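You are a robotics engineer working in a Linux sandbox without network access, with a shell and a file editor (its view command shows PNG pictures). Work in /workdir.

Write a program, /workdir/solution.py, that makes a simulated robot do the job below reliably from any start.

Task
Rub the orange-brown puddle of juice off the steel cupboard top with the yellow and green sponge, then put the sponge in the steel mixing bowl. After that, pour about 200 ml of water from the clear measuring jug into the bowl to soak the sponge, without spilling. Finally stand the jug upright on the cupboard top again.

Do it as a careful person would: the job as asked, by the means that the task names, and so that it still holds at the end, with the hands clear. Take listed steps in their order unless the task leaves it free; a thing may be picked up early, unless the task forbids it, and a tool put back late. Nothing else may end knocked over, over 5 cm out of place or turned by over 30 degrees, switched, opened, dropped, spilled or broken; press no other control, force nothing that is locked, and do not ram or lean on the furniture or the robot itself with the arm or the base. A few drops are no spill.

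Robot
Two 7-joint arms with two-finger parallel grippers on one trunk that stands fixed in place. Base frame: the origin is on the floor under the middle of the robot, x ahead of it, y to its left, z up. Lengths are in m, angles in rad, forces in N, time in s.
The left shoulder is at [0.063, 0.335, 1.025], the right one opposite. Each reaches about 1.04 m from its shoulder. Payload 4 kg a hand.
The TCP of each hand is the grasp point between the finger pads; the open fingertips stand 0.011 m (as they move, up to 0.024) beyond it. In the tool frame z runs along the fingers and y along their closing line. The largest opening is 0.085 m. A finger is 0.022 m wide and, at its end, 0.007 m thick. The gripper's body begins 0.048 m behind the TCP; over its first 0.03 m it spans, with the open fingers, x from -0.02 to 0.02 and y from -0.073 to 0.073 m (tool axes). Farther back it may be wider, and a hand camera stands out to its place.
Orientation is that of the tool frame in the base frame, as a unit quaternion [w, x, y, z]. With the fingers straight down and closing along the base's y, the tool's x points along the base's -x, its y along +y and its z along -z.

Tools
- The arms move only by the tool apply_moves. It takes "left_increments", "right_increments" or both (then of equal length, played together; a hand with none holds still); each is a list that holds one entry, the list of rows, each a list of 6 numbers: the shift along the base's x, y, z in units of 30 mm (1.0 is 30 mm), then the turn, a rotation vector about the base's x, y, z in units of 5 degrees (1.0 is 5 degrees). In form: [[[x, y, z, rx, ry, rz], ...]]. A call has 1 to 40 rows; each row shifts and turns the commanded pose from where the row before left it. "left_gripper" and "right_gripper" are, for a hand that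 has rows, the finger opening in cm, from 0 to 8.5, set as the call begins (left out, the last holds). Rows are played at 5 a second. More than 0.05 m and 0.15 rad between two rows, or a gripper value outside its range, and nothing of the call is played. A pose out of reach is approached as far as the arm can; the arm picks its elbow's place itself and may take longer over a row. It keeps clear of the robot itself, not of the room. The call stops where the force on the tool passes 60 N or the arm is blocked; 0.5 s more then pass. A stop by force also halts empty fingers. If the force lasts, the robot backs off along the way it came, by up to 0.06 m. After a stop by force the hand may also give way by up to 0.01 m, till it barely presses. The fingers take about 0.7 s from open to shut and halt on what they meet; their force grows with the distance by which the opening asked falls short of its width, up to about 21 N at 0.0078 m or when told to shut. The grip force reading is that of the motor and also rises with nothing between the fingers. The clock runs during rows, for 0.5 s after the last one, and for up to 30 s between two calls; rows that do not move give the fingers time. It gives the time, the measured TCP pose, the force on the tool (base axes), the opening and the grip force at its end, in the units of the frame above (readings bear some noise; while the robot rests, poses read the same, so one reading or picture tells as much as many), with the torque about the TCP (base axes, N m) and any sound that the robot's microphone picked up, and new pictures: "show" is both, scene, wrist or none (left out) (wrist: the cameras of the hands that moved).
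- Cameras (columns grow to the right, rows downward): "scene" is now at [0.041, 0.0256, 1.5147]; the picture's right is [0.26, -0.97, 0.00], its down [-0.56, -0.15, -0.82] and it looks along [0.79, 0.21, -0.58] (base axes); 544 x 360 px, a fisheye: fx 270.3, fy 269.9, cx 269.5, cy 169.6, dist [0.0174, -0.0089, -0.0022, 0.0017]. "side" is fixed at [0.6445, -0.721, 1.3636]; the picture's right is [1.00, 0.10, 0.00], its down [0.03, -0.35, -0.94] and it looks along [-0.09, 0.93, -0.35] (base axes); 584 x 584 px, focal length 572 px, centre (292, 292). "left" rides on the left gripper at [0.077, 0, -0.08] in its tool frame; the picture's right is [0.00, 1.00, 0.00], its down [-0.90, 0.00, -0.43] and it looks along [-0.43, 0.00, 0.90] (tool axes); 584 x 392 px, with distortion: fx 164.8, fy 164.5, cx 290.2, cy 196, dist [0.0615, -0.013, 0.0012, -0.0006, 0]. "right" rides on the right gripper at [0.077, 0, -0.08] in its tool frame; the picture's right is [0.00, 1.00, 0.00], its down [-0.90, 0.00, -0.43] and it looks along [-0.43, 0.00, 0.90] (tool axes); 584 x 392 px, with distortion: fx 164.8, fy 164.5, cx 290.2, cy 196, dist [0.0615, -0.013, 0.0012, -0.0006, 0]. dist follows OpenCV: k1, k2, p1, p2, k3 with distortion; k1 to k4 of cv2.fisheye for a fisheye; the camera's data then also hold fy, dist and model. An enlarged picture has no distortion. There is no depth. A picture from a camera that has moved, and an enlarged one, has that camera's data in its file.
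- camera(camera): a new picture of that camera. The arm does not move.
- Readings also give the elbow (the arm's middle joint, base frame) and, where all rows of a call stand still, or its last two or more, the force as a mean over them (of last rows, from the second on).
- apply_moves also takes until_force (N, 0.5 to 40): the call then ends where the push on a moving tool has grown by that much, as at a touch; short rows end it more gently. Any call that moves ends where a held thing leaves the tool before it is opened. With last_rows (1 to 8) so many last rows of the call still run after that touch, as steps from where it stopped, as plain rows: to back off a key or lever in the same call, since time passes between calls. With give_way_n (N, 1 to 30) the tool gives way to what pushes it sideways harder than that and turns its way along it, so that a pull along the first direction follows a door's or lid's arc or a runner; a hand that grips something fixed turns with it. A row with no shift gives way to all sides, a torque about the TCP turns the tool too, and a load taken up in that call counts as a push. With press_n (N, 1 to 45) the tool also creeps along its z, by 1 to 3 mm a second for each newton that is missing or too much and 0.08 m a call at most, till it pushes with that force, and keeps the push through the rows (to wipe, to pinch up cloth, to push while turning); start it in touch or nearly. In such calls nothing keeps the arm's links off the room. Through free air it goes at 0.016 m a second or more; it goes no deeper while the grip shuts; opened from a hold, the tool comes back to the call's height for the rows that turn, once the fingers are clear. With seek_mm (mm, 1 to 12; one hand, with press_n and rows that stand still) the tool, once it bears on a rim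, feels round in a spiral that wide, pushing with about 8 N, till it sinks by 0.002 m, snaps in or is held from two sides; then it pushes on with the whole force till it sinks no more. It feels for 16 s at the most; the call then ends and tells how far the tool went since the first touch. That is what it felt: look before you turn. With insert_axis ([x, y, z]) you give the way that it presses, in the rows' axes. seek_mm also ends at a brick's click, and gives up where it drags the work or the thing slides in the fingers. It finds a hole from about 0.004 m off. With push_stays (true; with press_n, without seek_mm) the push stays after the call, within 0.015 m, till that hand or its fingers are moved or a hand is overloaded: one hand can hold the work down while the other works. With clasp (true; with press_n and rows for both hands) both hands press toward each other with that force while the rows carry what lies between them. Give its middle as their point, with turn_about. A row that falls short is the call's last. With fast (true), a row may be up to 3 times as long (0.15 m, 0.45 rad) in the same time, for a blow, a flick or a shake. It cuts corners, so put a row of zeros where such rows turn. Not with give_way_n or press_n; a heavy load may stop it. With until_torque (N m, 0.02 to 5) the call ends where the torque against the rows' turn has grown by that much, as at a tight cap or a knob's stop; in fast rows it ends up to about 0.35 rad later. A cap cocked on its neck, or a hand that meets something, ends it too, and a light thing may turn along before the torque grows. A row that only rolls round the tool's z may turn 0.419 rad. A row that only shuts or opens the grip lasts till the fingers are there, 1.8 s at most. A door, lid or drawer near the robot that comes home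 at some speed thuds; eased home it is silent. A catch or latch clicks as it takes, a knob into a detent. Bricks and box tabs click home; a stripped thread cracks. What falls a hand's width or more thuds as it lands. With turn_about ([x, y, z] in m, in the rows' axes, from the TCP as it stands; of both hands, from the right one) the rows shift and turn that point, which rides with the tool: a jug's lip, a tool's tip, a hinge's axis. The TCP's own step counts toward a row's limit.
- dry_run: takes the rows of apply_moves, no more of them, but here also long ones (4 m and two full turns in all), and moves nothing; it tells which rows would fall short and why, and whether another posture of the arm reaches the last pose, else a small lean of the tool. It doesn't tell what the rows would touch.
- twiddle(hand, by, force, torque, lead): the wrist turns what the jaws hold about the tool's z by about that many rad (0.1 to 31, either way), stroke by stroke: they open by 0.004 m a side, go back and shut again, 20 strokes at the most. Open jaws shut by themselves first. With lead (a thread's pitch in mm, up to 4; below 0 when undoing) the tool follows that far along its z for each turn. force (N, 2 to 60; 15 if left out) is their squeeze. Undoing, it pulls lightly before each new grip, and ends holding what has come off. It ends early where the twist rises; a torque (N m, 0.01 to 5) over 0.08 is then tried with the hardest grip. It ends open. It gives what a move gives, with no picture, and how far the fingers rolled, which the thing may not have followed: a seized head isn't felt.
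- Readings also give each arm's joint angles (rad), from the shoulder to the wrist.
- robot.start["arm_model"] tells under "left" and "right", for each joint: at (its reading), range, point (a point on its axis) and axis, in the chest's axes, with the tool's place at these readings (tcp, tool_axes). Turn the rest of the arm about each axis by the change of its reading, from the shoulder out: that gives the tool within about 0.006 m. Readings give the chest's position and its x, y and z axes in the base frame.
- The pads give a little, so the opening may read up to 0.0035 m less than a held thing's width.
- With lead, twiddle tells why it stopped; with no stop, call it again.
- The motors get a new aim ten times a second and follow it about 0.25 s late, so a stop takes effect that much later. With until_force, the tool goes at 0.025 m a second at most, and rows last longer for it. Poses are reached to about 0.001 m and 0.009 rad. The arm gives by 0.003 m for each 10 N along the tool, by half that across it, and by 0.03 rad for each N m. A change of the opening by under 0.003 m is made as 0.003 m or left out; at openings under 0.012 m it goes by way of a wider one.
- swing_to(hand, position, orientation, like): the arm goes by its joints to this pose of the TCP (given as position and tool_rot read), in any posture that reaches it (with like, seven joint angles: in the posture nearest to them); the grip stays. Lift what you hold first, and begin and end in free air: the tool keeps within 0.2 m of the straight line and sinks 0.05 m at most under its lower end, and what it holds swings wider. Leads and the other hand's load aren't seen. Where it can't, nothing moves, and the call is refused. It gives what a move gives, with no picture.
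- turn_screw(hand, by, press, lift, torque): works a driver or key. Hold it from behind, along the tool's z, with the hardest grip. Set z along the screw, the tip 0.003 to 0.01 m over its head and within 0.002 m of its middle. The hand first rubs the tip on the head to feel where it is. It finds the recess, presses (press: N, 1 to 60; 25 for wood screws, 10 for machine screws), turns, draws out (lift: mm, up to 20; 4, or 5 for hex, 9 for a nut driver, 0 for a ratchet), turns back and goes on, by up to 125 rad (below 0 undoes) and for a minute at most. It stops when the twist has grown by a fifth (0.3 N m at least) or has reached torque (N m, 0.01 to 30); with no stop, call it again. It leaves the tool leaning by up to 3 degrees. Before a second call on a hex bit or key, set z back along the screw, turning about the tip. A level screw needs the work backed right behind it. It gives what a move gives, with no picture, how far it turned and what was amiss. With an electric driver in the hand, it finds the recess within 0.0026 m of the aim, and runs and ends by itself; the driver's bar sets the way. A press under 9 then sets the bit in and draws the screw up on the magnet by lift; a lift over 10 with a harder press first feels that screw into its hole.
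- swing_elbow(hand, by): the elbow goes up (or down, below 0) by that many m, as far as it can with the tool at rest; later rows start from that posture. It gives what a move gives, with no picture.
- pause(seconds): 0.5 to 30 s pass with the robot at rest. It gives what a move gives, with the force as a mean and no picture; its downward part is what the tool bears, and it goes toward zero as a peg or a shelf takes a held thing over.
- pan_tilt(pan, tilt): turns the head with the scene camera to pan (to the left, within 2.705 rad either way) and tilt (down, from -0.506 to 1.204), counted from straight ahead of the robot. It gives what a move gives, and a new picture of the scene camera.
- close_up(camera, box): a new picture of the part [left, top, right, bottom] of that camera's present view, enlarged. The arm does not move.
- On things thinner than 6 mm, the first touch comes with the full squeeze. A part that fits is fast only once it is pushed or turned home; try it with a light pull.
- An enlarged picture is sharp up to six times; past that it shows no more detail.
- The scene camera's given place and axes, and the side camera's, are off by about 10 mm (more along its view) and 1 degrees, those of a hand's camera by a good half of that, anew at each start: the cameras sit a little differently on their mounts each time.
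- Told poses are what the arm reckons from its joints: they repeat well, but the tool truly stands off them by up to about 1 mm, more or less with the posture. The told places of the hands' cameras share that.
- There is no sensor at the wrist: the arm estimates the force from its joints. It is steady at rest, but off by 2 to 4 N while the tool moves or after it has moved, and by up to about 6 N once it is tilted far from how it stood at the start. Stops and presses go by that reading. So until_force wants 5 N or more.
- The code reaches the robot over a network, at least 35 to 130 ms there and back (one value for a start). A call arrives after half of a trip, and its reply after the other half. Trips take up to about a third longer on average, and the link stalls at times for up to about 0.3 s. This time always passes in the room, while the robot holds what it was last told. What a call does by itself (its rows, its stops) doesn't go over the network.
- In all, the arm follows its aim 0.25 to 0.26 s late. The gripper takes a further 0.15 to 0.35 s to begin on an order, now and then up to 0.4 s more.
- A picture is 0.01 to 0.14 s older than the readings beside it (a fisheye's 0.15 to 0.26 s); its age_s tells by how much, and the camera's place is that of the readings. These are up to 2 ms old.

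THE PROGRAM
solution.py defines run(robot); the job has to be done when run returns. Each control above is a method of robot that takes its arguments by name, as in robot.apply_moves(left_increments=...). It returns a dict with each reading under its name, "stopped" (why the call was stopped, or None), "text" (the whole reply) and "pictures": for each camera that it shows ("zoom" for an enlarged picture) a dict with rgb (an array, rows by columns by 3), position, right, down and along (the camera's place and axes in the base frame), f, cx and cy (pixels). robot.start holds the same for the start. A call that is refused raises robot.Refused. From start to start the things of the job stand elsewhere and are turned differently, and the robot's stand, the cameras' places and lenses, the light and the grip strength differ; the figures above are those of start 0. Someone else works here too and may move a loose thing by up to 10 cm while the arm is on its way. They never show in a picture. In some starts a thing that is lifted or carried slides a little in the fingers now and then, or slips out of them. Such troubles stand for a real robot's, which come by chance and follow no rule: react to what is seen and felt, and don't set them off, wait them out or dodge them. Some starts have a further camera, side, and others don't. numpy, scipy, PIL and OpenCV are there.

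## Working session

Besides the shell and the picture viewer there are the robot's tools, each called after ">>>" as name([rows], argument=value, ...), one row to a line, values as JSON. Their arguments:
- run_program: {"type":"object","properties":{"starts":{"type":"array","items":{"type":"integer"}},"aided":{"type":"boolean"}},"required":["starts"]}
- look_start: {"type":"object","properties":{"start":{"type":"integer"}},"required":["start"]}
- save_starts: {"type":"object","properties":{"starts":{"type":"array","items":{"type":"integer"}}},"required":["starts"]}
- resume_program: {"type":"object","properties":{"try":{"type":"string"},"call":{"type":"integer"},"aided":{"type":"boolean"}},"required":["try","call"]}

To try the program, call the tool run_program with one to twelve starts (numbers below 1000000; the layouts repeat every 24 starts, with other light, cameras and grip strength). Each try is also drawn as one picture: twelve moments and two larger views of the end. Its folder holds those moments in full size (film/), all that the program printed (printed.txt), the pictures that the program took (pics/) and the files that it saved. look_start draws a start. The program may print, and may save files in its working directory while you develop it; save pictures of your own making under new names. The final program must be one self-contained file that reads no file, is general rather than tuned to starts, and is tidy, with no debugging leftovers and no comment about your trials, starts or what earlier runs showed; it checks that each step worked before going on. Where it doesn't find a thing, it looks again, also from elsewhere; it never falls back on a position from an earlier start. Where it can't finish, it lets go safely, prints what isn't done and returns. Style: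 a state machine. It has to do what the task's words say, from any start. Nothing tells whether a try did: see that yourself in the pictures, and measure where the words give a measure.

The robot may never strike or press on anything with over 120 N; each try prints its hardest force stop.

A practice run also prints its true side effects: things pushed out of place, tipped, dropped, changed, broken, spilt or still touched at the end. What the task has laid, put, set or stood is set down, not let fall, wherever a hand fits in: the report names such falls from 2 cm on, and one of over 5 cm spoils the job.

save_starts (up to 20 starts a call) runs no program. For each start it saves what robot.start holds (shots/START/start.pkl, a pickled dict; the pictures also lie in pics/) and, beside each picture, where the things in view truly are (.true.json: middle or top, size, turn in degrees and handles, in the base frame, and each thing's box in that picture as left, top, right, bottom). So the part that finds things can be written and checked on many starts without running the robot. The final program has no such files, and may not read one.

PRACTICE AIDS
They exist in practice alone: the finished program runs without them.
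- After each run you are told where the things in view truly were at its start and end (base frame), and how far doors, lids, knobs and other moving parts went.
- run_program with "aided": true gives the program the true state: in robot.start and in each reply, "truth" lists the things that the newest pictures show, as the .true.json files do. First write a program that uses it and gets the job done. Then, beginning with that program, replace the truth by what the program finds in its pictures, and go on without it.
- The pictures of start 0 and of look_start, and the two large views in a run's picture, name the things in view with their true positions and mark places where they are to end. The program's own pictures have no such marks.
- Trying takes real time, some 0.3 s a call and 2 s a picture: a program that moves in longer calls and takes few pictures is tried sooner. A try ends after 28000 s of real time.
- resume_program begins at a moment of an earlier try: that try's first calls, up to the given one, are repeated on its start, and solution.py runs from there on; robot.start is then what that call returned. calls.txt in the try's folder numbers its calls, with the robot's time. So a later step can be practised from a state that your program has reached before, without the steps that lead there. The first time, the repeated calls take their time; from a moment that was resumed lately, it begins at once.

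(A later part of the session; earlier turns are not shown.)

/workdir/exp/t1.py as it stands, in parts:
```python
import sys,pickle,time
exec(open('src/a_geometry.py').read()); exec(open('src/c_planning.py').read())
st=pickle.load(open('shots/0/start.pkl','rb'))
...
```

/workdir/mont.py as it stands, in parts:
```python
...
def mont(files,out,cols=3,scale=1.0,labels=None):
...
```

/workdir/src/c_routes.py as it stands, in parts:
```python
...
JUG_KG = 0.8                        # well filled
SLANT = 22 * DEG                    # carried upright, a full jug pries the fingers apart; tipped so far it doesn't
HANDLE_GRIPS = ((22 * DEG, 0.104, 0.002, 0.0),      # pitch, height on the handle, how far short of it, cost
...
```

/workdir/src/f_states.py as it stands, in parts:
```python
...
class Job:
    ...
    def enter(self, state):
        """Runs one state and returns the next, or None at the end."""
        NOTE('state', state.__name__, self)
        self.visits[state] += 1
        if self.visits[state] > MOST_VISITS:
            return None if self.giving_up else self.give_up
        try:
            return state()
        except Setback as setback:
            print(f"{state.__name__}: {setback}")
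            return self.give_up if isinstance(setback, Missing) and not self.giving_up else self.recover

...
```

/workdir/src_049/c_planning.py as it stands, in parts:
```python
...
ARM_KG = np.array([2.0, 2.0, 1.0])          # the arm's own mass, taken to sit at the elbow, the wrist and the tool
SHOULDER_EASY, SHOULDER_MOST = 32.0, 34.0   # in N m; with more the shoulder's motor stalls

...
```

```bash
cd /workdir; python - <<'E'
p='src/f_states.py'; s=open(p).read()
old='''        except Setback as setback:
            print(f"{state.__name__}: {setback}")'''
new='''        except (Setback, ValueError) as setback:        # the latter: a picture or plan with nothing to reckon with
            print(f"{state.__name__}: {setback}")'''
assert old in s
open(p,'w').write(s.replace(old,new))
p='src/c_routes.py'; s=open(p).read()
old="# carried upright, a full jug pries the fingers apart; tipped so far it doesn't"
assert old in s
s=s.replace(old,"# tipped so far, the jug's weight has little leverage on the fingers")
open(p,'w').write(s)
p='src/c_planning.py'; s=open(p).read()
old="# in N m; with more the shoulder's motor stalls"
assert old in s
s=s.replace(old,"# what the shoulder's motor may be asked to bear, in N m")
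open(p,'w').write(s)
E
python build.py; awk 'length>120' solution.py; cat /tmp/unused.py | head -20; python /tmp/unused.py; grep -nE "NOTE|truth|open\(|pickle|CHAOS" solution.py; grep -n "#" solution.py | grep -viE "^[0-9]+:\s*# -" | sed 's/^\([0-9]*\):.*#/\1 #/' | cut -c1-125
```

```text
1865 lines
import ast,re,collections
s=open('/workdir/solution.py').read(); t=ast.parse(s)
loads=collections.Counter()
for n in ast.walk(t):
    if isinstance(n,ast.Name) and isinstance(n.ctx,ast.Load): loads[n.id]+=1
    if isinstance(n,ast.Attribute) and isinstance(n.ctx,ast.Load): loads[n.attr]+=1
for n in ast.walk(t):
    if isinstance(n,(ast.FunctionDef,ast.ClassDef)) and not loads[n.name] and not n.name.startswith('__'): print('def',n.name)
    if isinstance(n,ast.Name) and isinstance(n.ctx,ast.Store) and not loads[n.id] and n.id!='_': print('name',n.id,n.lineno)
    if isinstance(n,ast.Attribute) and isinstance(n.ctx,ast.Store) and not loads[n.attr]: print('attr',n.attr,n.lineno)
    if isinstance(n,(ast.Import,ast.ImportFrom)):
        for a in n.names:
            if not loads[a.asname or a.name]: print('import',a.name)
    if isinstance(n,ast.FunctionDef):
        used={m.id for m in ast.walk(n) if isinstance(m,ast.Name) and isinstance(m.ctx,ast.Load)}
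        for a in n.args.args:
            if a.arg not in used and a.arg!='self': print('arg',n.name,a.arg)
        for m in ast.walk(n):
            if isinstance(m,ast.Name) and isinstance(m.ctx,ast.Store) and m.id not in used and m.id!='_': print('local',n.name,m.id)
    if isinstance(n,ast.Call) and isinstance(n.func,ast.Name) and n.func.id=='dict':
def run
fact press_n 1258
fact insert_axis 1258
18 # the cupboard top
21 # the green layer begins so far above the middle
24 # radius, height
26 # The jug's frame: origin under its axis, x toward the spout, z up.
28 # radius as a polynomial of the height
36 # The edges of an open finger's pad that its hand's camera sees, in mm in the tool frame.
43 # the point that the head turns about
162 # covered by the robot
392 # yellow may also be the sponge's mirror image in the steel
612 # liked distance from the joints' ends
613 # the arm's own mass, taken to sit at the elbow, the wrist and the tool
614 # what the shoulder's motor may be asked to bear, in N m
647 # now counted from all joints at 0
743 # pose: the middle of the top's front edge, x toward the wall
744 # place
745 # pose
746 # other tall things: place, radius, top
747 # places where a thing can be put down
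757 # the corner's walls
766 # handle and spout
812 # the worst so far for joints, elbow, clearance, speed and torque
846 # A `hold` is the tool's pose in the frame of the thing that it holds.
849 # only the snug fingers go deep enough without brushing the jug's wall
850 # a load's foot so high over the top clears the bowl and the jug
851 # where the way is free, the sponge is carried no higher
852 # squeezed, the sponge reaches so much farther from the hand
857 # costs over which it pays to turn the jug first, or to change hands
858 # well filled
859 # tipped so far, the jug's weight has little leverage on the fingers
860 # pitch, height on the handle, how far short of it, cost
863 # the water runs out till its surface, drawn on, passes through this point
892 # how much chance adds to the costs
893 # how far the jug is tipped on its way
1138 # leaves 10 degrees to spare either way
1179 # the most that each joint turns in one swing
1180 # joints 2 to 6: the hand high and near the shoulder
1181 # the azimuth in which a tucked arm is out of the way
1366 # they put a thing in each corner
1455 # the share of the sponge's width to which the fingers close
1457 # a reading, its least and most
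1458 # the pace with water in the hand
1473 # the hand at work, and how wide it lets go
1474 # what it holds, and how
1475 # the tool's pose where it took that
1476 # setbacks since then
1477 # how often each thing was taken
1478 # the head's picture from the last survey
1479 # where the juice was at first
1480 # what is still to be wiped
1482 # where the jug is to be stood
1483 # poses to which it may be turned
1484 # what it held before the first pour
1485 # what it held when it was last read
1486 # the way in which it pours
1487 # how far it was tilted in the last pour, if that ran to its end
1488 # how much of the hand's tilt is lost on the jug
1489 # whether there was a pour since it was last read
1498 # the latter: a picture or plan with nothing to reckon with
1809 # lets a leaning jug settle
```

>>> run_program(starts=[331839,341306,263273,264241,457423,495734,315216,850528,324500,288131,312056,605155])

```text
start 331839: the program ran to its end; ended at 307 s after 118 calls; force stops 0; side effects: none; picture: runs/051_start331839/film.png
truly, at the start (base frame, m): sponge middle [0.528, -0.303, 0.916]; bowl top [0.591, 0.274, 0.904], turned 170.0 degrees; measuring jug middle [0.898, -0.091, 0.972], turned 121.0 degrees; steel mixing bowl middle [0.591, 0.274, 0.962], turned 170.0 degrees; steel cupboard top top [0.742, -0.05, 0.9], turned -90.0 degrees
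truly, at the end (base frame, m): sponge middle [0.6, 0.285, 0.924]; bowl top [0.591, 0.274, 0.904], turned 170.0 degrees; measuring jug middle [0.866, -0.105, 0.972], turned 120.0 degrees; steel mixing bowl middle [0.591, 0.274, 0.962], turned 170.0 degrees; steel cupboard top top [0.742, -0.05, 0.9], turned -90.0 degrees
truly, parts that move: right steel cupboard sliding door slides from 0 (shut) to 640 (open) mm: 0 at the start, 0 to 0 on the way, 0 at the end; left steel cupboard sliding door slides from 0 (shut) to 640 (open) mm: 0 at the start, 0 to 0 on the way, 0 at the end
Poured about 192 ml.

start 341306: the program ran to its end; ended at 279 s after 120 calls; force stops 0; side effects: none; picture: runs/051_start341306/film.png
truly, at the start (base frame, m): sponge middle [0.531, -0.474, 0.916]; bowl top [0.669, 0.153, 0.904], turned 162.0 degrees; measuring jug middle [0.964, -0.145, 0.972], turned -81.0 degrees; steel mixing bowl middle [0.669, 0.153, 0.962], turned 162.0 degrees; steel cupboard top top [0.792, -0.1, 0.9], turned -90.0 degrees
truly, at the end (base frame, m): sponge middle [0.677, 0.157, 0.92]; bowl top [0.669, 0.153, 0.904], turned 162.0 degrees; measuring jug middle [0.895, -0.153, 0.972], turned -77.0 degrees; steel mixing bowl middle [0.669, 0.153, 0.962], turned 162.0 degrees; steel cupboard top top [0.792, -0.1, 0.9], turned -90.0 degrees
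truly, parts that move: right steel cupboard sliding door slides from 0 (shut) to 640 (open) mm: 0 at the start, 0 to 0 on the way, 0 at the end; spray bottle trigger turns from 0 (shut) to 20 (open) degrees: -0 at the start, -0 to -0 on the way, -0 at the end
Poured about 209 ml.

start 263273: the program ran to its end; ended at 410 s after 161 calls; force stops 0; side effects: none; picture: runs/051_start263273/film.png
truly, at the start (base frame, m): sponge middle [0.781, -0.314, 0.916]; bowl top [0.634, 0.323, 0.904], turned -151.0 degrees; measuring jug middle [0.718, -0.129, 0.972], turned -48.0 degrees; steel mixing bowl middle [0.634, 0.323, 0.962], turned -151.0 degrees
truly, at the end (base frame, m): sponge middle [0.633, 0.323, 0.92]; bowl top [0.634, 0.323, 0.904], turned -151.0 degrees; measuring jug middle [0.725, -0.127, 0.972], turned -42.0 degrees; steel mixing bowl middle [0.634, 0.323, 0.962], turned -151.0 degrees
truly, parts that move: left steel cupboard sliding door slides from 0 (shut) to 640 (open) mm: 0 at the start, 0 to 0 on the way, 0 at the end; spray bottle trigger turns from 0 (shut) to 20 (open) degrees: -0 at the start, -0 to -0 on the way, -0 at the end
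Poured about 198 ml.

start 264241: the program ran to its end; ended at 448 s after 176 calls; force stops 0; side effects: none; picture: runs/051_start264241/film.png
truly, at the start (base frame, m): sponge middle [0.7, -0.267, 0.916]; bowl top [0.643, 0.258, 0.904], turned -84.0 degrees; measuring jug middle [0.941, 0.119, 0.972], turned 154.0 degrees; steel mixing bowl middle [0.643, 0.258, 0.962], turned -84.0 degrees; steel cupboard top top [0.742, -0.05, 0.9], turned -90.0 degrees
truly, at the end (base frame, m): sponge middle [0.643, 0.258, 0.92]; measuring jug middle [0.86, 0.115, 0.972], turned -104.0 degrees; steel mixing bowl middle [0.643, 0.258, 0.962], turned -84.0 degrees; steel cupboard top top [0.742, -0.05, 0.9], turned -90.0 degrees
truly, parts that move: left steel cupboard sliding door slides from 0 (shut) to 640 (open) mm: 0 at the start, 0 to 0 on the way, 0 at the end
Poured about 201 ml.

start 457423: the program ran to its end; ended at 350 s after 140 calls; force stops 0; side effects: none; picture: runs/051_start457423/film.png
truly, at the start (base frame, m): sponge middle [0.61, -0.32, 0.916]; bowl top [0.582, 0.26, 0.904], turned 50.0 degrees; measuring jug middle [0.878, -0.207, 0.972], turned 155.0 degrees; steel mixing bowl middle [0.582, 0.26, 0.962], turned 50.0 degrees; steel cupboard top top [0.742, -0.05, 0.9], turned -90.0 degrees
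truly, at the end (base frame, m): sponge middle [0.592, 0.273, 0.924]; bowl top [0.582, 0.26, 0.904], turned 50.0 degrees; measuring jug middle [0.843, -0.222, 0.972], turned 152.0 degrees; steel mixing bowl middle [0.582, 0.26, 0.962], turned 50.0 degrees; steel cupboard top top [0.742, -0.05, 0.9], turned -90.0 degrees
truly, parts that move: right steel cupboard sliding door slides from 0 (shut) to 640 (open) mm: 0 at the start, 0 to 0 on the way, 0 at the end; left steel cupboard sliding door slides from 0 (shut) to 640 (open) mm: 0 at the start, 0 to 0 on the way, 0 at the end; spray bottle trigger turns from 0 (shut) to 20 (open) degrees: -0 at the start, -0 to -0 on the way, -0 at the end
Poured about 205 ml.

start 495734: the program ran to its end; ended at 352 s after 140 calls; force stops 0; side effects: none; picture: runs/051_start495734/film.png
truly, at the start (base frame, m): sponge middle [0.804, -0.231, 0.916]; bowl top [0.587, 0.351, 0.904], turned -74.0 degrees; measuring jug middle [0.961, -0.034, 0.972], turned -101.0 degrees; steel mixing bowl middle [0.587, 0.351, 0.962], turned -74.0 degrees; steel cupboard top top [0.742, 0.0, 0.9], turned -90.0 degrees
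truly, at the end (base frame, m): sponge middle [0.586, 0.351, 0.92]; bowl top [0.587, 0.351, 0.904], turned -74.0 degrees; measuring jug middle [0.856, -0.054, 0.972], turned -99.0 degrees; steel mixing bowl middle [0.587, 0.351, 0.962], turned -74.0 degrees; steel cupboard top top [0.742, 0.0, 0.9], turned -90.0 degrees
truly, parts that move: left steel cupboard sliding door slides from 0 (shut) to 640 (open) mm: 0 at the start, 0 to 0 on the way, 0 at the end
Poured about 208 ml.

start 315216: the program ran to its end; ended at 361 s after 147 calls; force stops 0; side effects: none; picture: runs/051_start315216/film.png
truly, at the start (base frame, m): sponge middle [0.732, -0.164, 0.916]; bowl top [0.556, 0.222, 0.904], turned 169.0 degrees; measuring jug middle [0.869, 0.178, 0.972], turned -50.0 degrees; steel mixing bowl middle [0.556, 0.222, 0.962], turned 169.0 degrees; steel cupboard top top [0.742, -0.05, 0.9], turned -90.0 degrees
truly, at the end (base frame, m): sponge middle [0.566, 0.233, 0.923]; bowl top [0.556, 0.222, 0.904], turned 169.0 degrees; measuring jug middle [0.845, 0.17, 0.972], turned -78.0 degrees; steel mixing bowl middle [0.556, 0.222, 0.962], turned 169.0 degrees; steel cupboard top top [0.742, -0.05, 0.9], turned -90.0 degrees
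truly, parts that move: left steel cupboard sliding door slides from 0 (shut) to 640 (open) mm: 0 at the start, 0 to 0 on the way, 0 at the end
Poured about 205 ml.

start 850528: the program ran to its end; ended at 346 s after 130 calls; force stops 0; side effects: none; picture: runs/051_start850528/film.png
truly, at the start (base frame, m): sponge middle [0.465, -0.592, 0.916]; measuring jug middle [0.626, -0.8, 0.972], turned 139.0 degrees; steel mixing bowl middle [0.709, -0.213, 0.962], turned 167.0 degrees; steel cupboard top top [0.525, -0.595, 0.9], turned -135.0 degrees
truly, at the end (base frame, m): sponge middle [0.714, -0.21, 0.92]; measuring jug middle [0.55, -0.708, 0.972], turned 111.0 degrees; steel mixing bowl middle [0.709, -0.213, 0.962], turned 167.0 degrees; steel cupboard top top [0.525, -0.595, 0.9], turned -135.0 degrees
truly, parts that move: left steel cupboard sliding door slides from 0 (shut) to 640 (open) mm: 0 at the start, 0 to 0 on the way, 0 at the end; spray bottle trigger turns from 0 (shut) to 20 (open) degrees: -0 at the start, -0 to -0 on the way, -0 at the end
Poured about 204 ml.

start 324500: the program ran to its end; ended at 284 s after 118 calls; force stops 0; side effects: none; picture: runs/051_start324500/film.png
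truly, at the start (base frame, m): sponge middle [0.655, 0.041, 0.916]; bowl top [0.68, 0.298, 0.904], turned -95.0 degrees; measuring jug middle [0.86, 0.035, 0.972], turned 165.0 degrees; steel mixing bowl middle [0.68, 0.298, 0.962], turned -95.0 degrees; steel cupboard top top [0.742, 0.0, 0.9], turned -90.0 degrees
truly, at the end (base frame, m): sponge middle [0.678, 0.301, 0.92]; bowl top [0.68, 0.298, 0.904], turned -95.0 degrees; measuring jug middle [0.801, 0.0, 0.972], turned 160.0 degrees; steel mixing bowl middle [0.68, 0.298, 0.962], turned -95.0 degrees; steel cupboard top top [0.742, 0.0, 0.9], turned -90.0 degrees
Poured about 200 ml.

start 288131: the program ran to its end; ended at 336 s after 139 calls; force stops 0; side effects: none; picture: runs/051_start288131/film.png
truly, at the start (base frame, m): sponge middle [0.527, -0.414, 0.916]; measuring jug middle [0.866, -0.236, 0.972], turned -137.0 degrees; steel mixing bowl middle [0.701, 0.283, 0.962], turned -101.0 degrees; steel cupboard top top [0.742, -0.1, 0.9], turned -90.0 degrees
truly, at the end (base frame, m): sponge middle [0.702, 0.284, 0.92]; bowl top [0.701, 0.283, 0.904], turned -101.0 degrees; measuring jug middle [0.833, -0.235, 0.972], turned -130.0 degrees; steel mixing bowl middle [0.701, 0.283, 0.962], turned -101.0 degrees; steel cupboard top top [0.742, -0.1, 0.9], turned -90.0 degrees
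truly, parts that move: right steel cupboard sliding door slides from 0 (shut) to 640 (open) mm: 0 at the start, 0 to 0 on the way, 0 at the end
Poured about 213 ml.

start 312056: the program ran to its end; ended at 355 s after 137 calls; force stops 0; side effects: none; picture: runs/051_start312056/film.png
truly, at the start (base frame, m): sponge middle [0.782, -0.199, 0.916]; bowl top [0.633, 0.38, 0.904], turned -60.0 degrees; measuring jug middle [0.842, -0.004, 0.972], turned 139.0 degrees; steel mixing bowl middle [0.633, 0.38, 0.962], turned -60.0 degrees; steel cupboard top top [0.792, 0.0, 0.9], turned -90.0 degrees; spray bottle trigger middle [0.861, -0.68, 1.125], turned to -0.0 degrees (shut 0.0, open 20.0)
truly, at the end (base frame, m): sponge middle [0.631, 0.38, 0.92]; bowl top [0.633, 0.38, 0.904], turned -60.0 degrees; measuring jug middle [0.848, -0.002, 0.972], turned 132.0 degrees; steel mixing bowl middle [0.633, 0.38, 0.962], turned -60.0 degrees; steel cupboard top top [0.792, 0.0, 0.9], turned -90.0 degrees
truly, parts that move: spray bottle trigger turns from 0 (shut) to 20 (open) degrees: -0 at the start, -0 to -0 on the way, -0 at the end; left steel cupboard sliding door slides from 0 (shut) to 640 (open) mm: 0 at the start, 0 to 0 on the way, 0 at the end
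Poured about 202 ml.

start 605155: the program ran to its end; ended at 422 s after 161 calls; force stops 0; side effects: none; picture: runs/051_start605155/film.png
truly, at the start (base frame, m): sponge middle [0.613, -0.355, 0.916]; bowl top [0.632, 0.343, 0.904], turned -77.0 degrees; measuring jug middle [0.763, -0.049, 0.972], turned 5.0 degrees; steel mixing bowl middle [0.632, 0.343, 0.962], turned -77.0 degrees
truly, at the end (base frame, m): sponge middle [0.633, 0.342, 0.92]; measuring jug middle [0.743, -0.051, 0.972], turned 26.0 degrees; steel mixing bowl middle [0.632, 0.343, 0.962], turned -77.0 degrees
truly, parts that move: right steel cupboard sliding door slides from 0 (shut) to 640 (open) mm: 0 at the start, 0 to 0 on the way, 0 at the end; left steel cupboard sliding door slides from 0 (shut) to 640 (open) mm: 0 at the start, 0 to 0 on the way, 0 at the end
Poured about 191 ml.
```

```bash
cd /workdir; ls runs/051_start331839 runs/051_start331839/film; ls runs/051_start331839/pics | tr '\n' ' '; cat mont.py | head -30; ls exp
```

```text
runs/051_start331839:
calls.txt
film
film.png
pics
printed.txt
solution.py

runs/051_start331839/film:
00_0s.png
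01_22s.png
02_29s.png
03_44s.png
04_67s.png
05_92s.png
06_111s.png
07_138s.png
08_177s.png
09_221s.png
10_266s.png
11_307s.png
000_left.json 000_left.png 000_right.json 000_right.png 000_scene.json 000_scene.png 000_side.json 000_side.png 011_scene.json 011_scene.png 012_scene.json 012_scene.png 013_scene.json 013_scene.png 014_scene.json 014_scene.png 015_scene.json 015_scene.png 016_scene.json 016_scene.png 017_scene.json 017_scene.png 018_scene.json 018_scene.png 019_zoom.json 019_zoom.png 025_right.json 025_right.png 027_right.json 027_right.png 034_scene.json 034_scene.png 035_scene.json 035_scene.png 036_zoom.json 036_zoom.png 047_scene.json 047_scene.png 048_scene.json 048_scene.png 049_zoom.json 049_zoom.png 051_scene.json 051_scene.png 052_zoom.json 052_zoom.png 054_scene.json 054_scene.png 055_right.json 055_right.png 062_right.json 062_right.png 070_scene.json 070_scene.png 071_zoom.json 071_zoom.png 079_right.json 079_right.png 080_zoom.json 080_zoom.png 082_right.json 082_right.png 083_zoom.json 083_zoom.png 093_scene.json 093_scene.png 094_right.json 094_right.png 108_right.json 108_right.png 109_zoom.json 109_zoom.png 119_scene.json 119_scene.png 120_right.json 120_right.png 133_right.json 133_right.png 134_zoom.json 134_zoom.png 142_scene.json 142_scene.png 143_zoom.json 143_zoom.png import sys,cv2,numpy as np
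def mont(files,out,cols=3,scale=1.0,labels=None):
    ims=[cv2.imread(f) if isinstance(f,str) else f for f in files]
    h=max(i.shape[0] for i in ims);w=max(i.shape[1] for i in ims)
    rows=(len(ims)+cols-1)//cols
    M=np.zeros((rows*h,cols*w,3),np.uint8)
    for k,i in enumerate(ims):
        i=i.copy()
        if labels: cv2.putText(i,str(labels[k]),(5,20),0,0.6,(0,0,255),2)
        M[k//cols*h:k//cols*h+i.shape[0],k%cols*w:k%cols*w+i.shape[1]]=i
    if scale!=1: M=cv2.resize(M,None,fx=scale,fy=scale,interpolation=cv2.INTER_AREA if scale<1 else cv2.INTER_CUBIC)
    cv2.imwrite(out,M)
if __name__=='__main__':
    mont(sys.argv[3:],sys.argv[1],int(sys.argv[2]),labels=[f.split('/')[-1][:-4] for f in sys.argv[3:]])
b1.py
b2.py
b3.py
bt.py
cal2.py
chaos.py
depth.py
e1.py
e2.py
e22.py
e23.py
e3.py
e4.py
first.py
fit0.py
g1.py
h1.py
h2.py
hold0.py
hold1.py
hold2.py
hold3.py
j1.py
jf.py
late.py
late2.py
lay.py
lifts.py
ov.py
ov2.py
p1.py
p2.py
p3.py
peek.py
pol.py
q1.py
q2.py
q3.py
r1.py
rel.py
sf.py
sq1.py
sq2.py
survey.py
t.py
t1.py
v1.py
v2.py
v3.py
v4.py
v5.py
v6.py
v7.py
v8.py
v9.py
w1.py
w2.py
w3.py
w5.py
w6.py
```

View /workdir/runs/051_start288131/film.png

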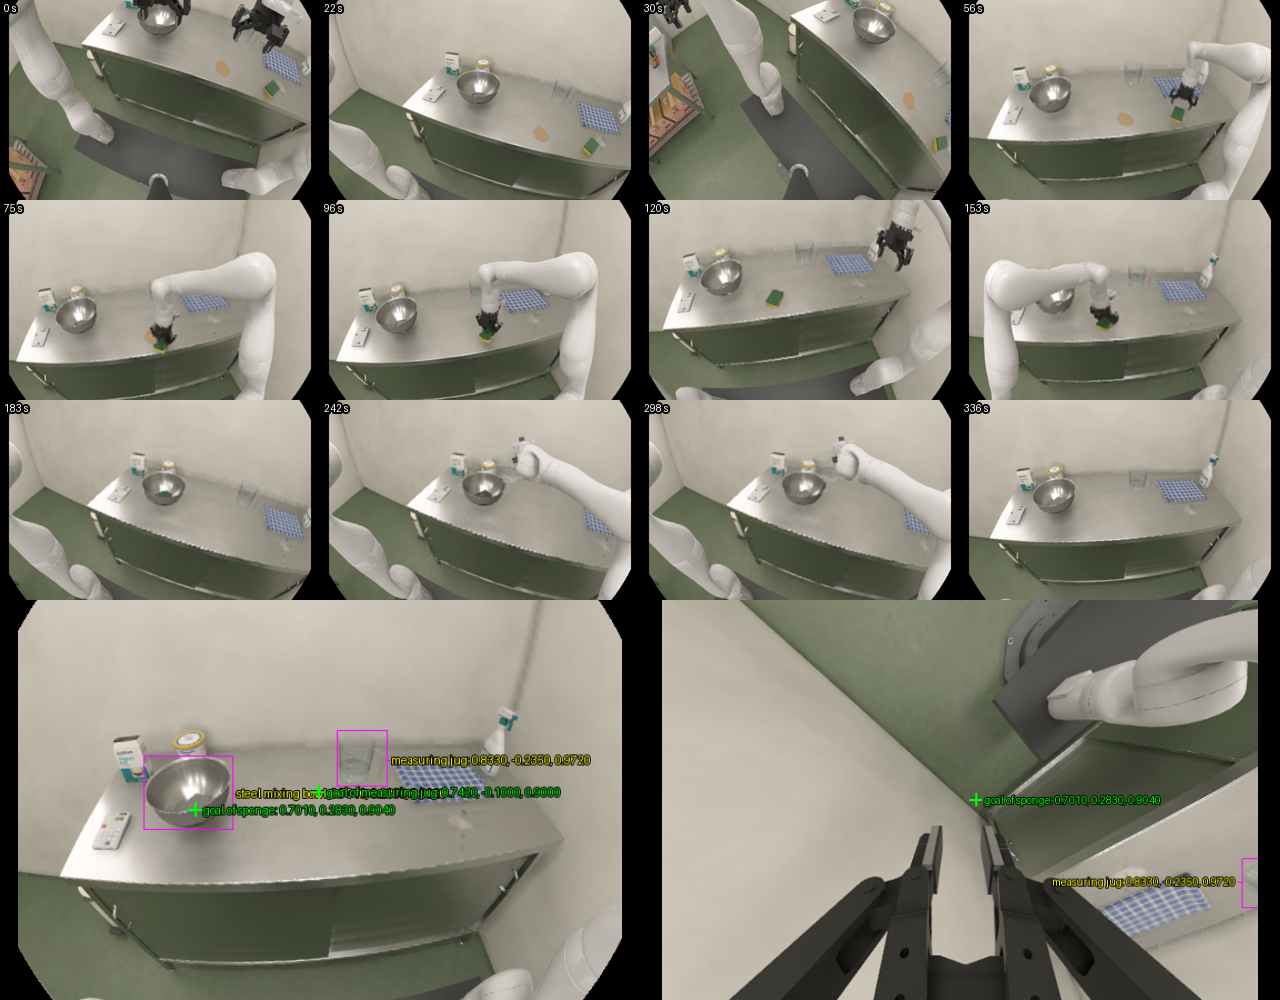

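```bash
cd /workdir; sed -n 1,200p runs/051_start331839/calls.txt | grep -nE "close_up|press_n" | cut -c1-170 | head -14; cat > exp/ends.py <<'E'
"""ends.py RUN: montages of the wiped spot (enlarged), the last view, and the jug before/after"""
import sys,glob,re,cv2,numpy as np; sys.path.insert(0,'/workdir')
from mont import mont
A,B,L=[],[],[]
for d in sorted(glob.glob(f'/workdir/runs/{sys.argv[1]}_*')):
    zs=sorted(glob.glob(d+'/pics/*_zoom.png')); calls=open(d+'/calls.txt').read().splitlines()
    k=0; want=None; seen=0
    for line in calls:
        if 'press_n' in line: seen=1; after=0
        if 'close_up' in line:
            if seen:
                after+=1
                if after==2: want=k; seen=0
            k+=1
    im=cv2.imread(zs[want]); A.append(cv2.resize(im,(300,int(300*im.shape[0]/im.shape[1]))))
    B.append(cv2.imread(sorted(glob.glob(d+'/pics/*_scene.png'))[-1])[60:270,60:490]); L.append(d.split('start')[1])
mont(A,'/workdir/v/wiped.png',4,labels=L); mont(B,'/workdir/v/ends.png',3,labels=L)
E
python exp/ends.py 051
```

```text
16:16 35.1 s close_up
29:29 68.9 s close_up
39:39 100.0 s close_up
42:42 104.5 s close_up
58:58 138.8 s close_up
65:65 157.3 s close_up
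68:68 159.8 s close_up
89:89 223.8 s close_up
110:110 287.7 s close_up
118:118 307.3 s close_upTraceback (most recent call last):
  File "/workdir/exp/ends.py", line 15, in <module>
    im=cv2.imread(zs[want]); A.append(cv2.resize(im,(300,int(300*im.shape[0]/im.shape[1]))))
                  ~~^^^^^^
TypeError: list indices must be integers or slices, not NoneType
```

```bash
cd /workdir; python - <<'E'
p='exp/ends.py'; s=open(p).read()
a=s.index("    k=0;"); b=s.index("    im=cv2")
s=s[:a]+'''    names=[l.split()[3] for l in calls]; ups=[i for i,n in enumerate(names) if n=='close_up']
    want=[k for k,i in enumerate(ups) if names[i-2:i]==['apply_moves','pan_tilt']][-1]
'''+s[b:]
open(p,'w').write(s)
E
python exp/ends.py 051
```

```text
(no output)
```

View /workdir/v/wiped.png

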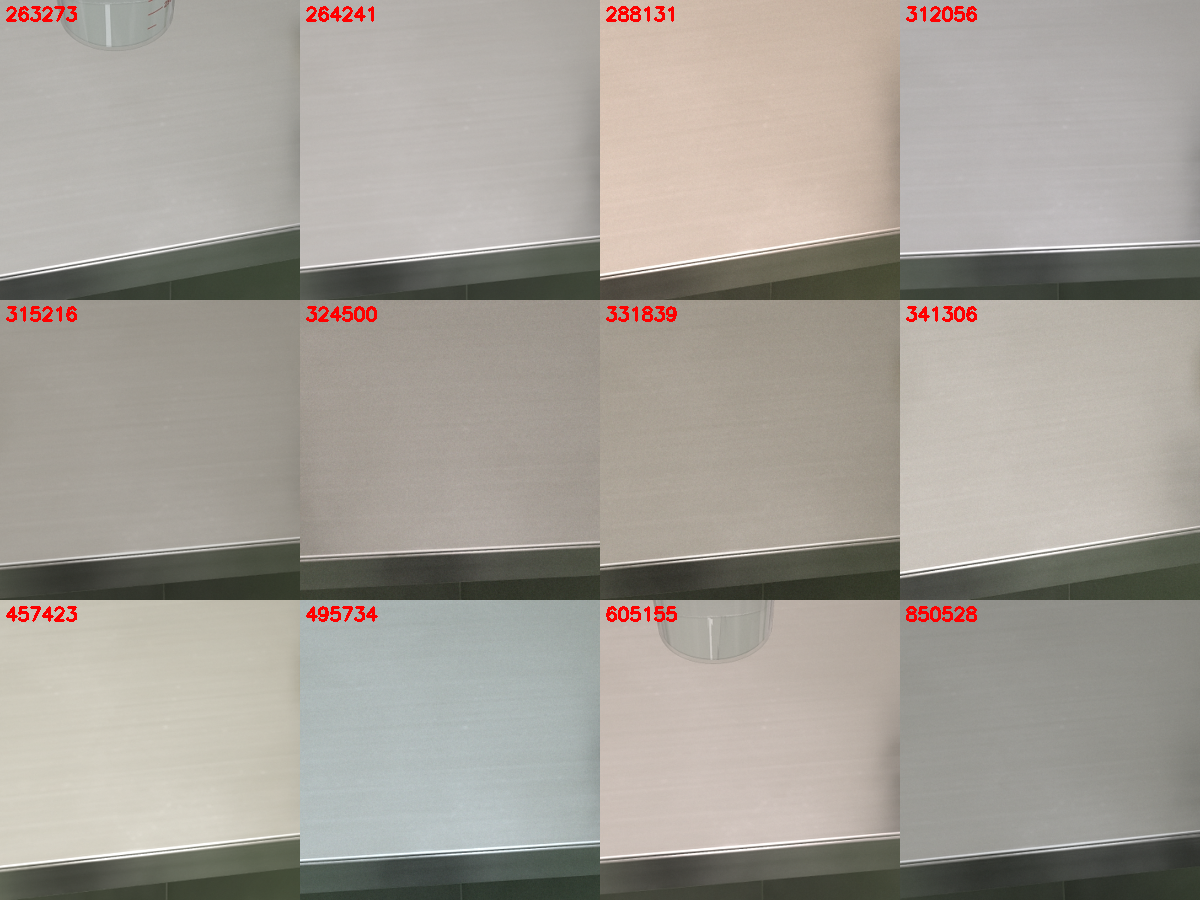

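View /workdir/v/ends.png

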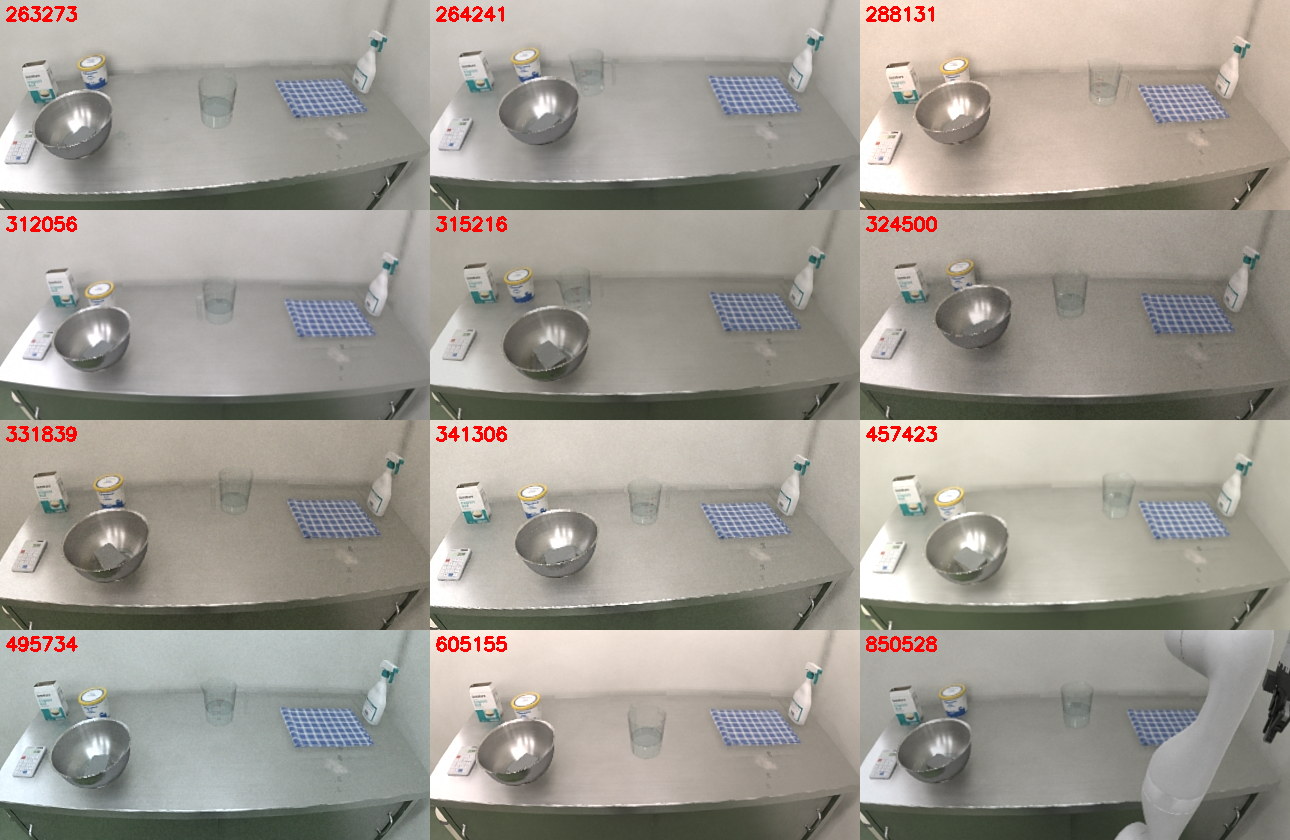

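```bash
cd /workdir; cat > exp/marks.py <<'E'
import sys,glob,cv2,numpy as np; sys.path.insert(0,'/workdir')
from mont import mont
A,L=[],[]
for d in sys.argv[1:]:
    fs=sorted(glob.glob(f'/workdir/runs/{d}/pics/*.png'))
    hz=[f for p,f in zip(fs,fs[1:]) if f.endswith('zoom.png') and ('_left' in p or '_right' in p)]
    for f in (hz[-3],hz[-1]):
        im=cv2.imread(f); k=430/max(im.shape[:2]); A.append(cv2.resize(im,None,fx=k,fy=k)); L.append(d.split('start')[1]+' '+f.split('/')[-1][:3])
mont(A,'/workdir/v/marks.png',4,labels=L)
E
python exp/marks.py 051_start288131 051_start605155 051_start331839 051_start341306; python - <<'E'
import cv2,glob,numpy as np
fs=sorted(glob.glob('/workdir/runs/051_start263273/pics/*_scene.png')); print([f[-13:] for f in fs])
a=[cv2.resize(cv2.imread(f)[130:230,120:280],None,fx=4,fy=4,interpolation=cv2.INTER_CUBIC) for f in (fs[-1],)]
import json
last=json.load(open(fs[-1][:-4]+'.json'))
same=[f for f in fs[:-1] if np.allclose(json.load(open(f[:-4]+'.json'))['along'],last['along'],atol=0.03)]; print(same)
a=[cv2.resize(cv2.imread(f)[130:230,120:280],None,fx=4,fy=4,interpolation=cv2.INTER_CUBIC) for f in (same[0],fs[-1])]
cv2.imwrite('/workdir/v/speck.png',np.hstack(a))
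E
```

```text
['000_scene.png', '008_scene.png', '009_scene.png', '010_scene.png', '011_scene.png', '012_scene.png', '013_scene.png', '014_scene.png', '015_scene.png', '031_scene.png', '032_scene.png', '044_scene.png', '045_scene.png', '048_scene.png', '062_scene.png', '088_scene.png', '105_scene.png', '117_scene.png', '140_scene.png', '165_scene.png', '189_scene.png']
['/workdir/runs/051_start263273/pics/015_scene.png', '/workdir/runs/051_start263273/pics/062_scene.png', '/workdir/runs/051_start263273/pics/088_scene.png', '/workdir/runs/051_start263273/pics/117_scene.png']
```

View /workdir/v/marks.png

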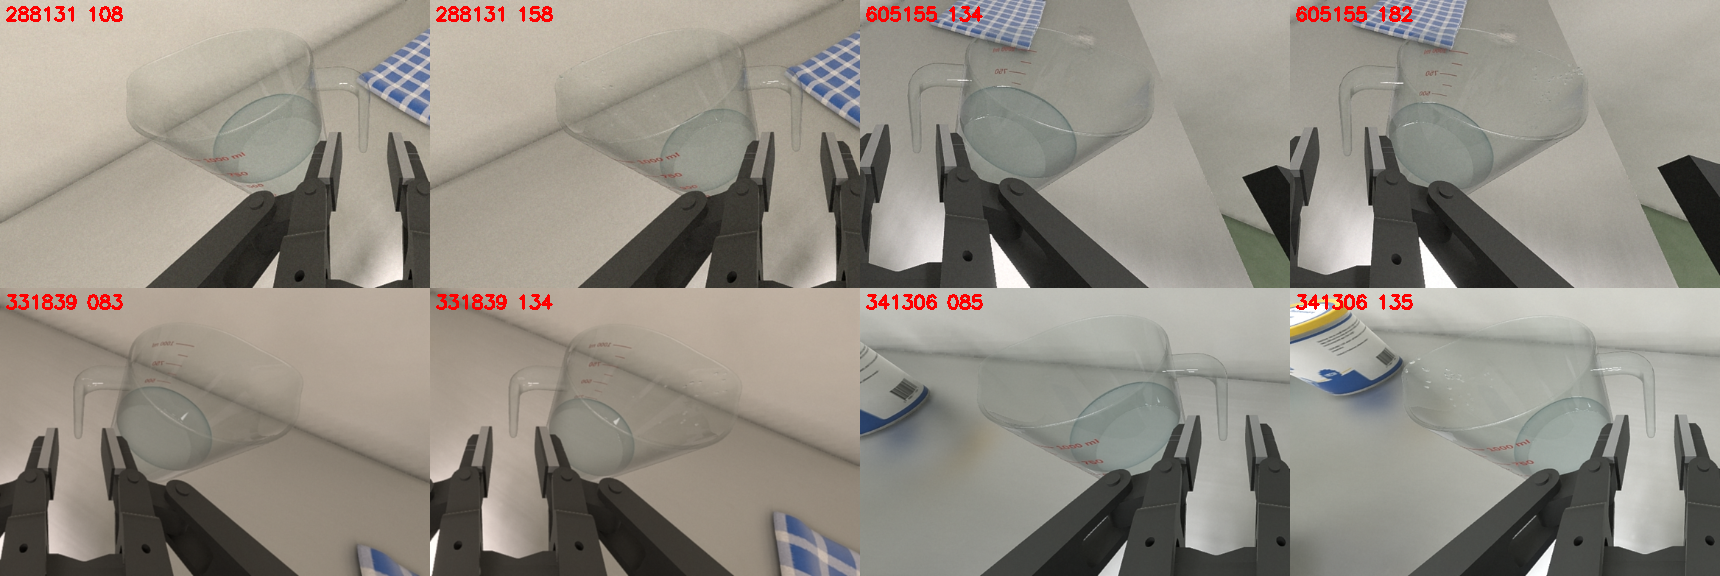

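View /workdir/v/speck.png

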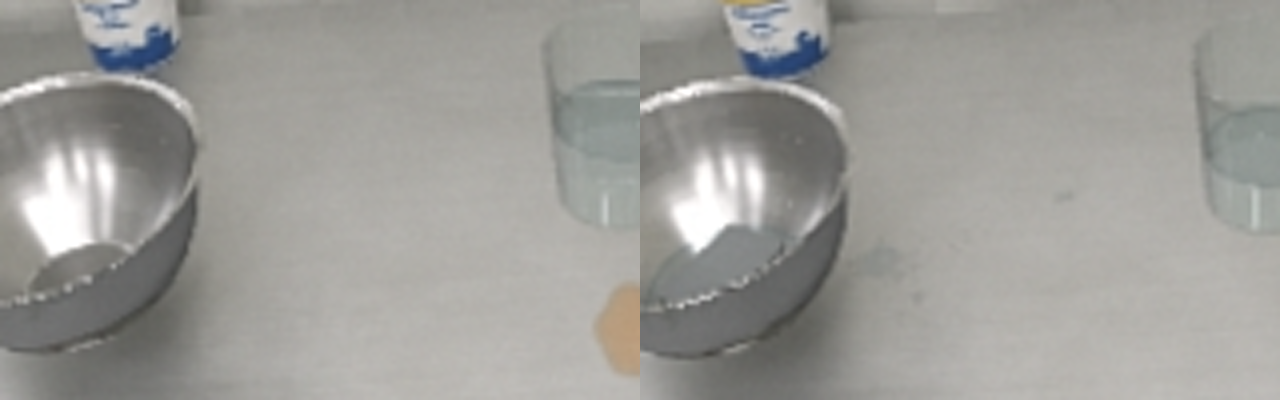

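```bash
cd /workdir; ls runs/051_start263273/pics/*.png | sed 's/.*\///' | tail -22 | tr '\n' ' '; tail -52 runs/051_start263273/calls.txt | awk '{printf "%s:%s:%s ", $1,$2,substr($4,1,5)}'; python - <<'E'
import cv2,glob,sys
sys.path.insert(0,'/workdir')
from mont import mont
d='/workdir/runs/051_start263273/pics/'
fs=[f for f in sorted(glob.glob(d+'*.png')) if int(f.split('/')[-1][:3])>=140 and 'zoom' not in f]
mont(fs,'/workdir/v/seq.png',3,labels=[f.split('/')[-1] for f in fs])
E
```

```text
089_zoom.png 095_left.png 097_left.png 105_scene.png 106_left.png 112_left.png 117_scene.png 118_zoom.png 126_right.png 127_zoom.png 129_right.png 130_zoom.png 140_scene.png 141_right.png 155_right.png 156_zoom.png 165_scene.png 166_right.png 179_right.png 180_zoom.png 189_scene.png 190_zoom.png 110:275.8:apply 111:278.2:apply 112:279.5:apply 113:282.1:apply 114:287.8:apply 115:293.2:apply 116:294.7:pan_t 117:294.8:camer 118:297.9:apply 119:302.9:apply 120:307.9:apply 121:311.0:apply 122:315.8:apply 123:318.8:apply 124:321.3:apply 125:322.7:apply 126:325.1:apply 127:328.5:apply 128:330.3:apply 129:330.4:camer 130:330.6:close 131:332.3:apply 132:335.5:apply 133:338.0:apply 134:339.2:apply 135:341.6:apply 136:347.3:apply 137:351.9:apply 138:353.1:pan_t 139:353.2:camer 140:356.0:apply 141:359.5:apply 142:364.5:apply 143:367.8:apply 144:372.4:apply 145:375.3:apply 146:377.8:apply 147:379.3:apply 148:381.5:apply 149:384.9:apply 150:386.7:apply 151:386.9:camer 152:387.0:close 153:389.3:apply 154:391.3:apply 155:394.9:swing 156:398.5:swing 157:402.1:swing 158:404.9:swing 159:408.1:swing 160:409.6:pan_t 161:410.1:close 
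```

View /workdir/v/seq.png

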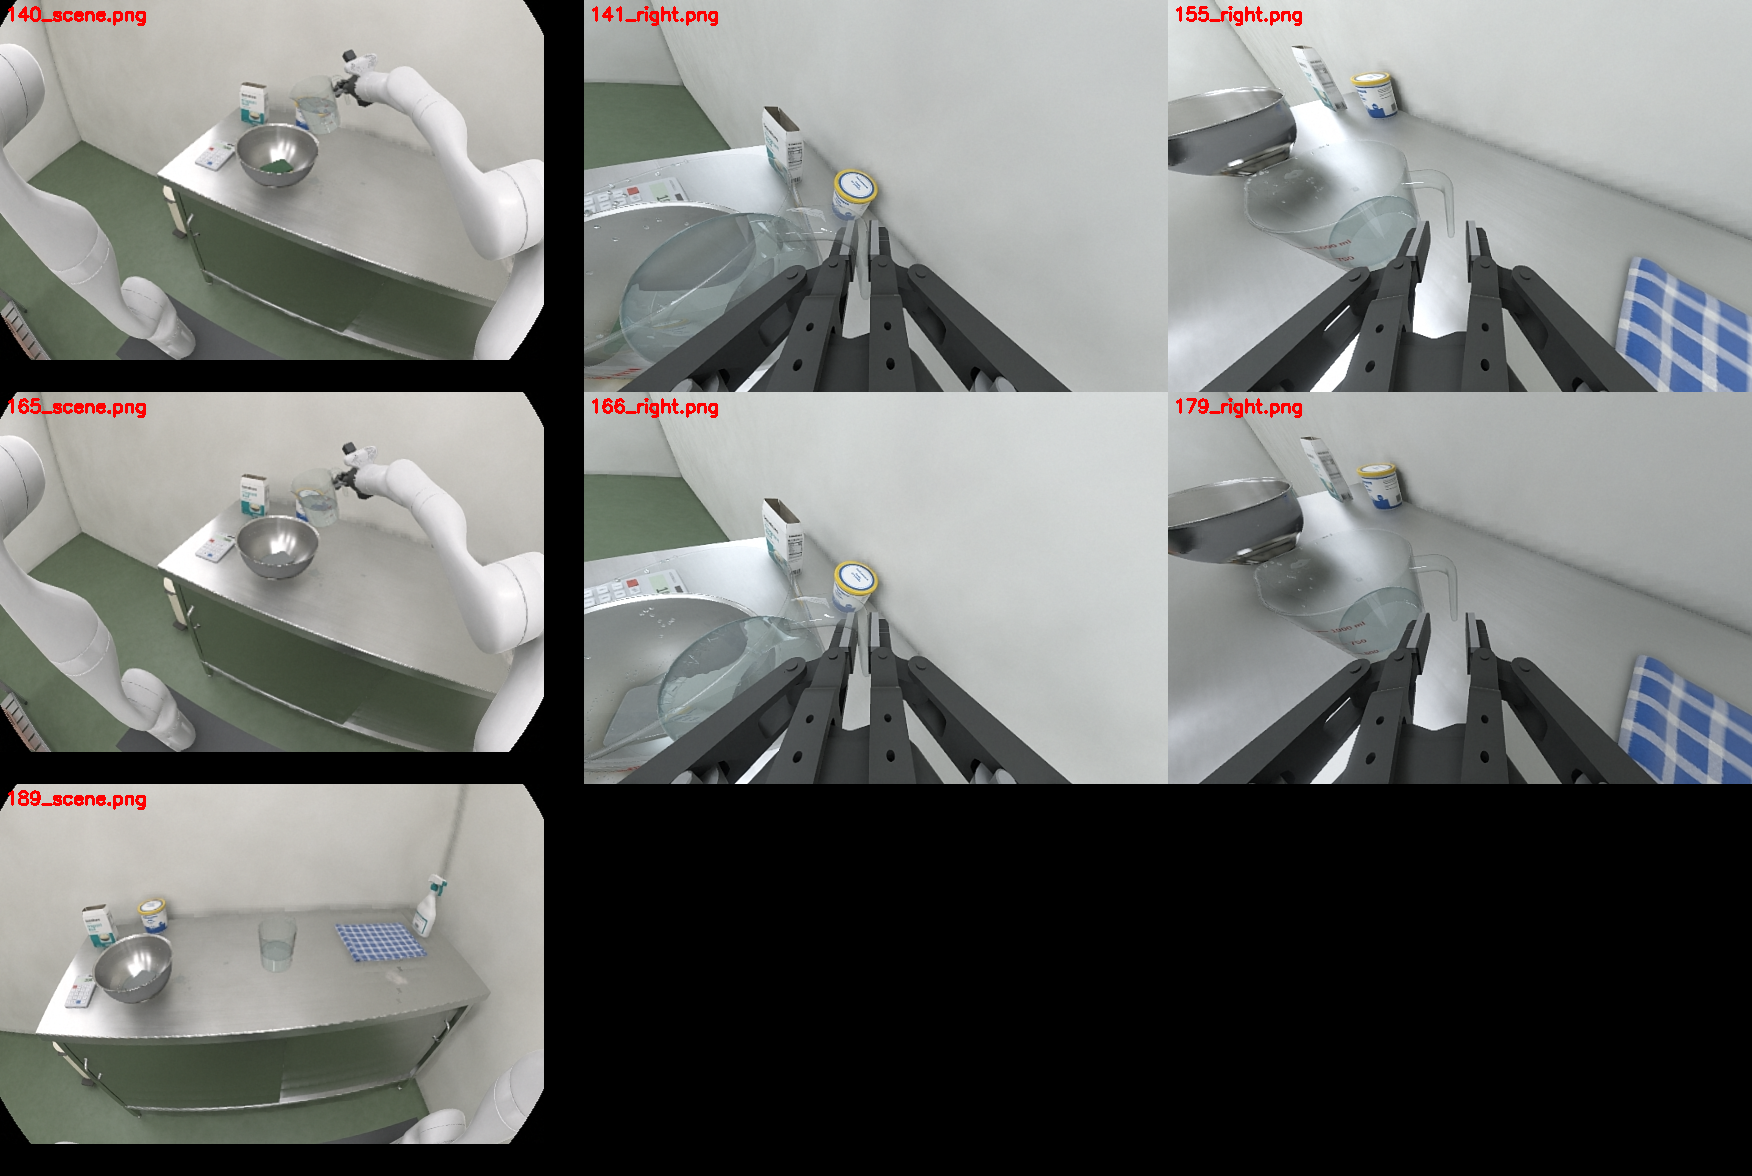

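```bash
cd /workdir; python - <<'E'
import cv2,glob,sys,numpy as np
sys.path.insert(0,'/workdir')
from mont import mont
d='/workdir/runs/051_start263273/pics/'
A=[]
for n in ('105','140','165'):
    im=cv2.imread(d+n+'_scene.png')[140:240,280:420].astype(np.float32)
    im=np.clip((im-np.median(im))*2.5+150,0,255).astype(np.uint8)
    A.append(cv2.resize(im,None,fx=4,fy=4,interpolation=cv2.INTER_CUBIC))
for n in ('130','156'):
    im=cv2.imread(d+n+'_zoom.png'); A.append(cv2.resize(im,None,fx=560/im.shape[1],fy=560/im.shape[1]))
A.append(cv2.resize(cv2.imread(d+'141_right.png')[140:340,0:280],None,fx=2,fy=2))
mont(A,'/workdir/v/seq.png',3,labels=['105','140','165','130','156','141'])
E
sed -n 100,119p runs/051_start263273/calls.txt | tr '\n' ';'
```

```text
100 257.9 s swing_to;101 261.5 s swing_to;102 265.1 s swing_to;103 267.9 s apply_moves;104 268.0 s camera;105 268.2 s close_up;106 270.3 s apply_moves;107 270.5 s camera;108 270.7 s close_up;109 272.4 s apply_moves;110 275.8 s apply_moves;111 278.2 s apply_moves;112 279.5 s apply_moves;113 282.1 s apply_moves;114 287.8 s apply_moves;115 293.2 s apply_moves;116 294.7 s pan_tilt;117 294.8 s camera;118 297.9 s apply_moves;119 302.9 s apply_moves;
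```

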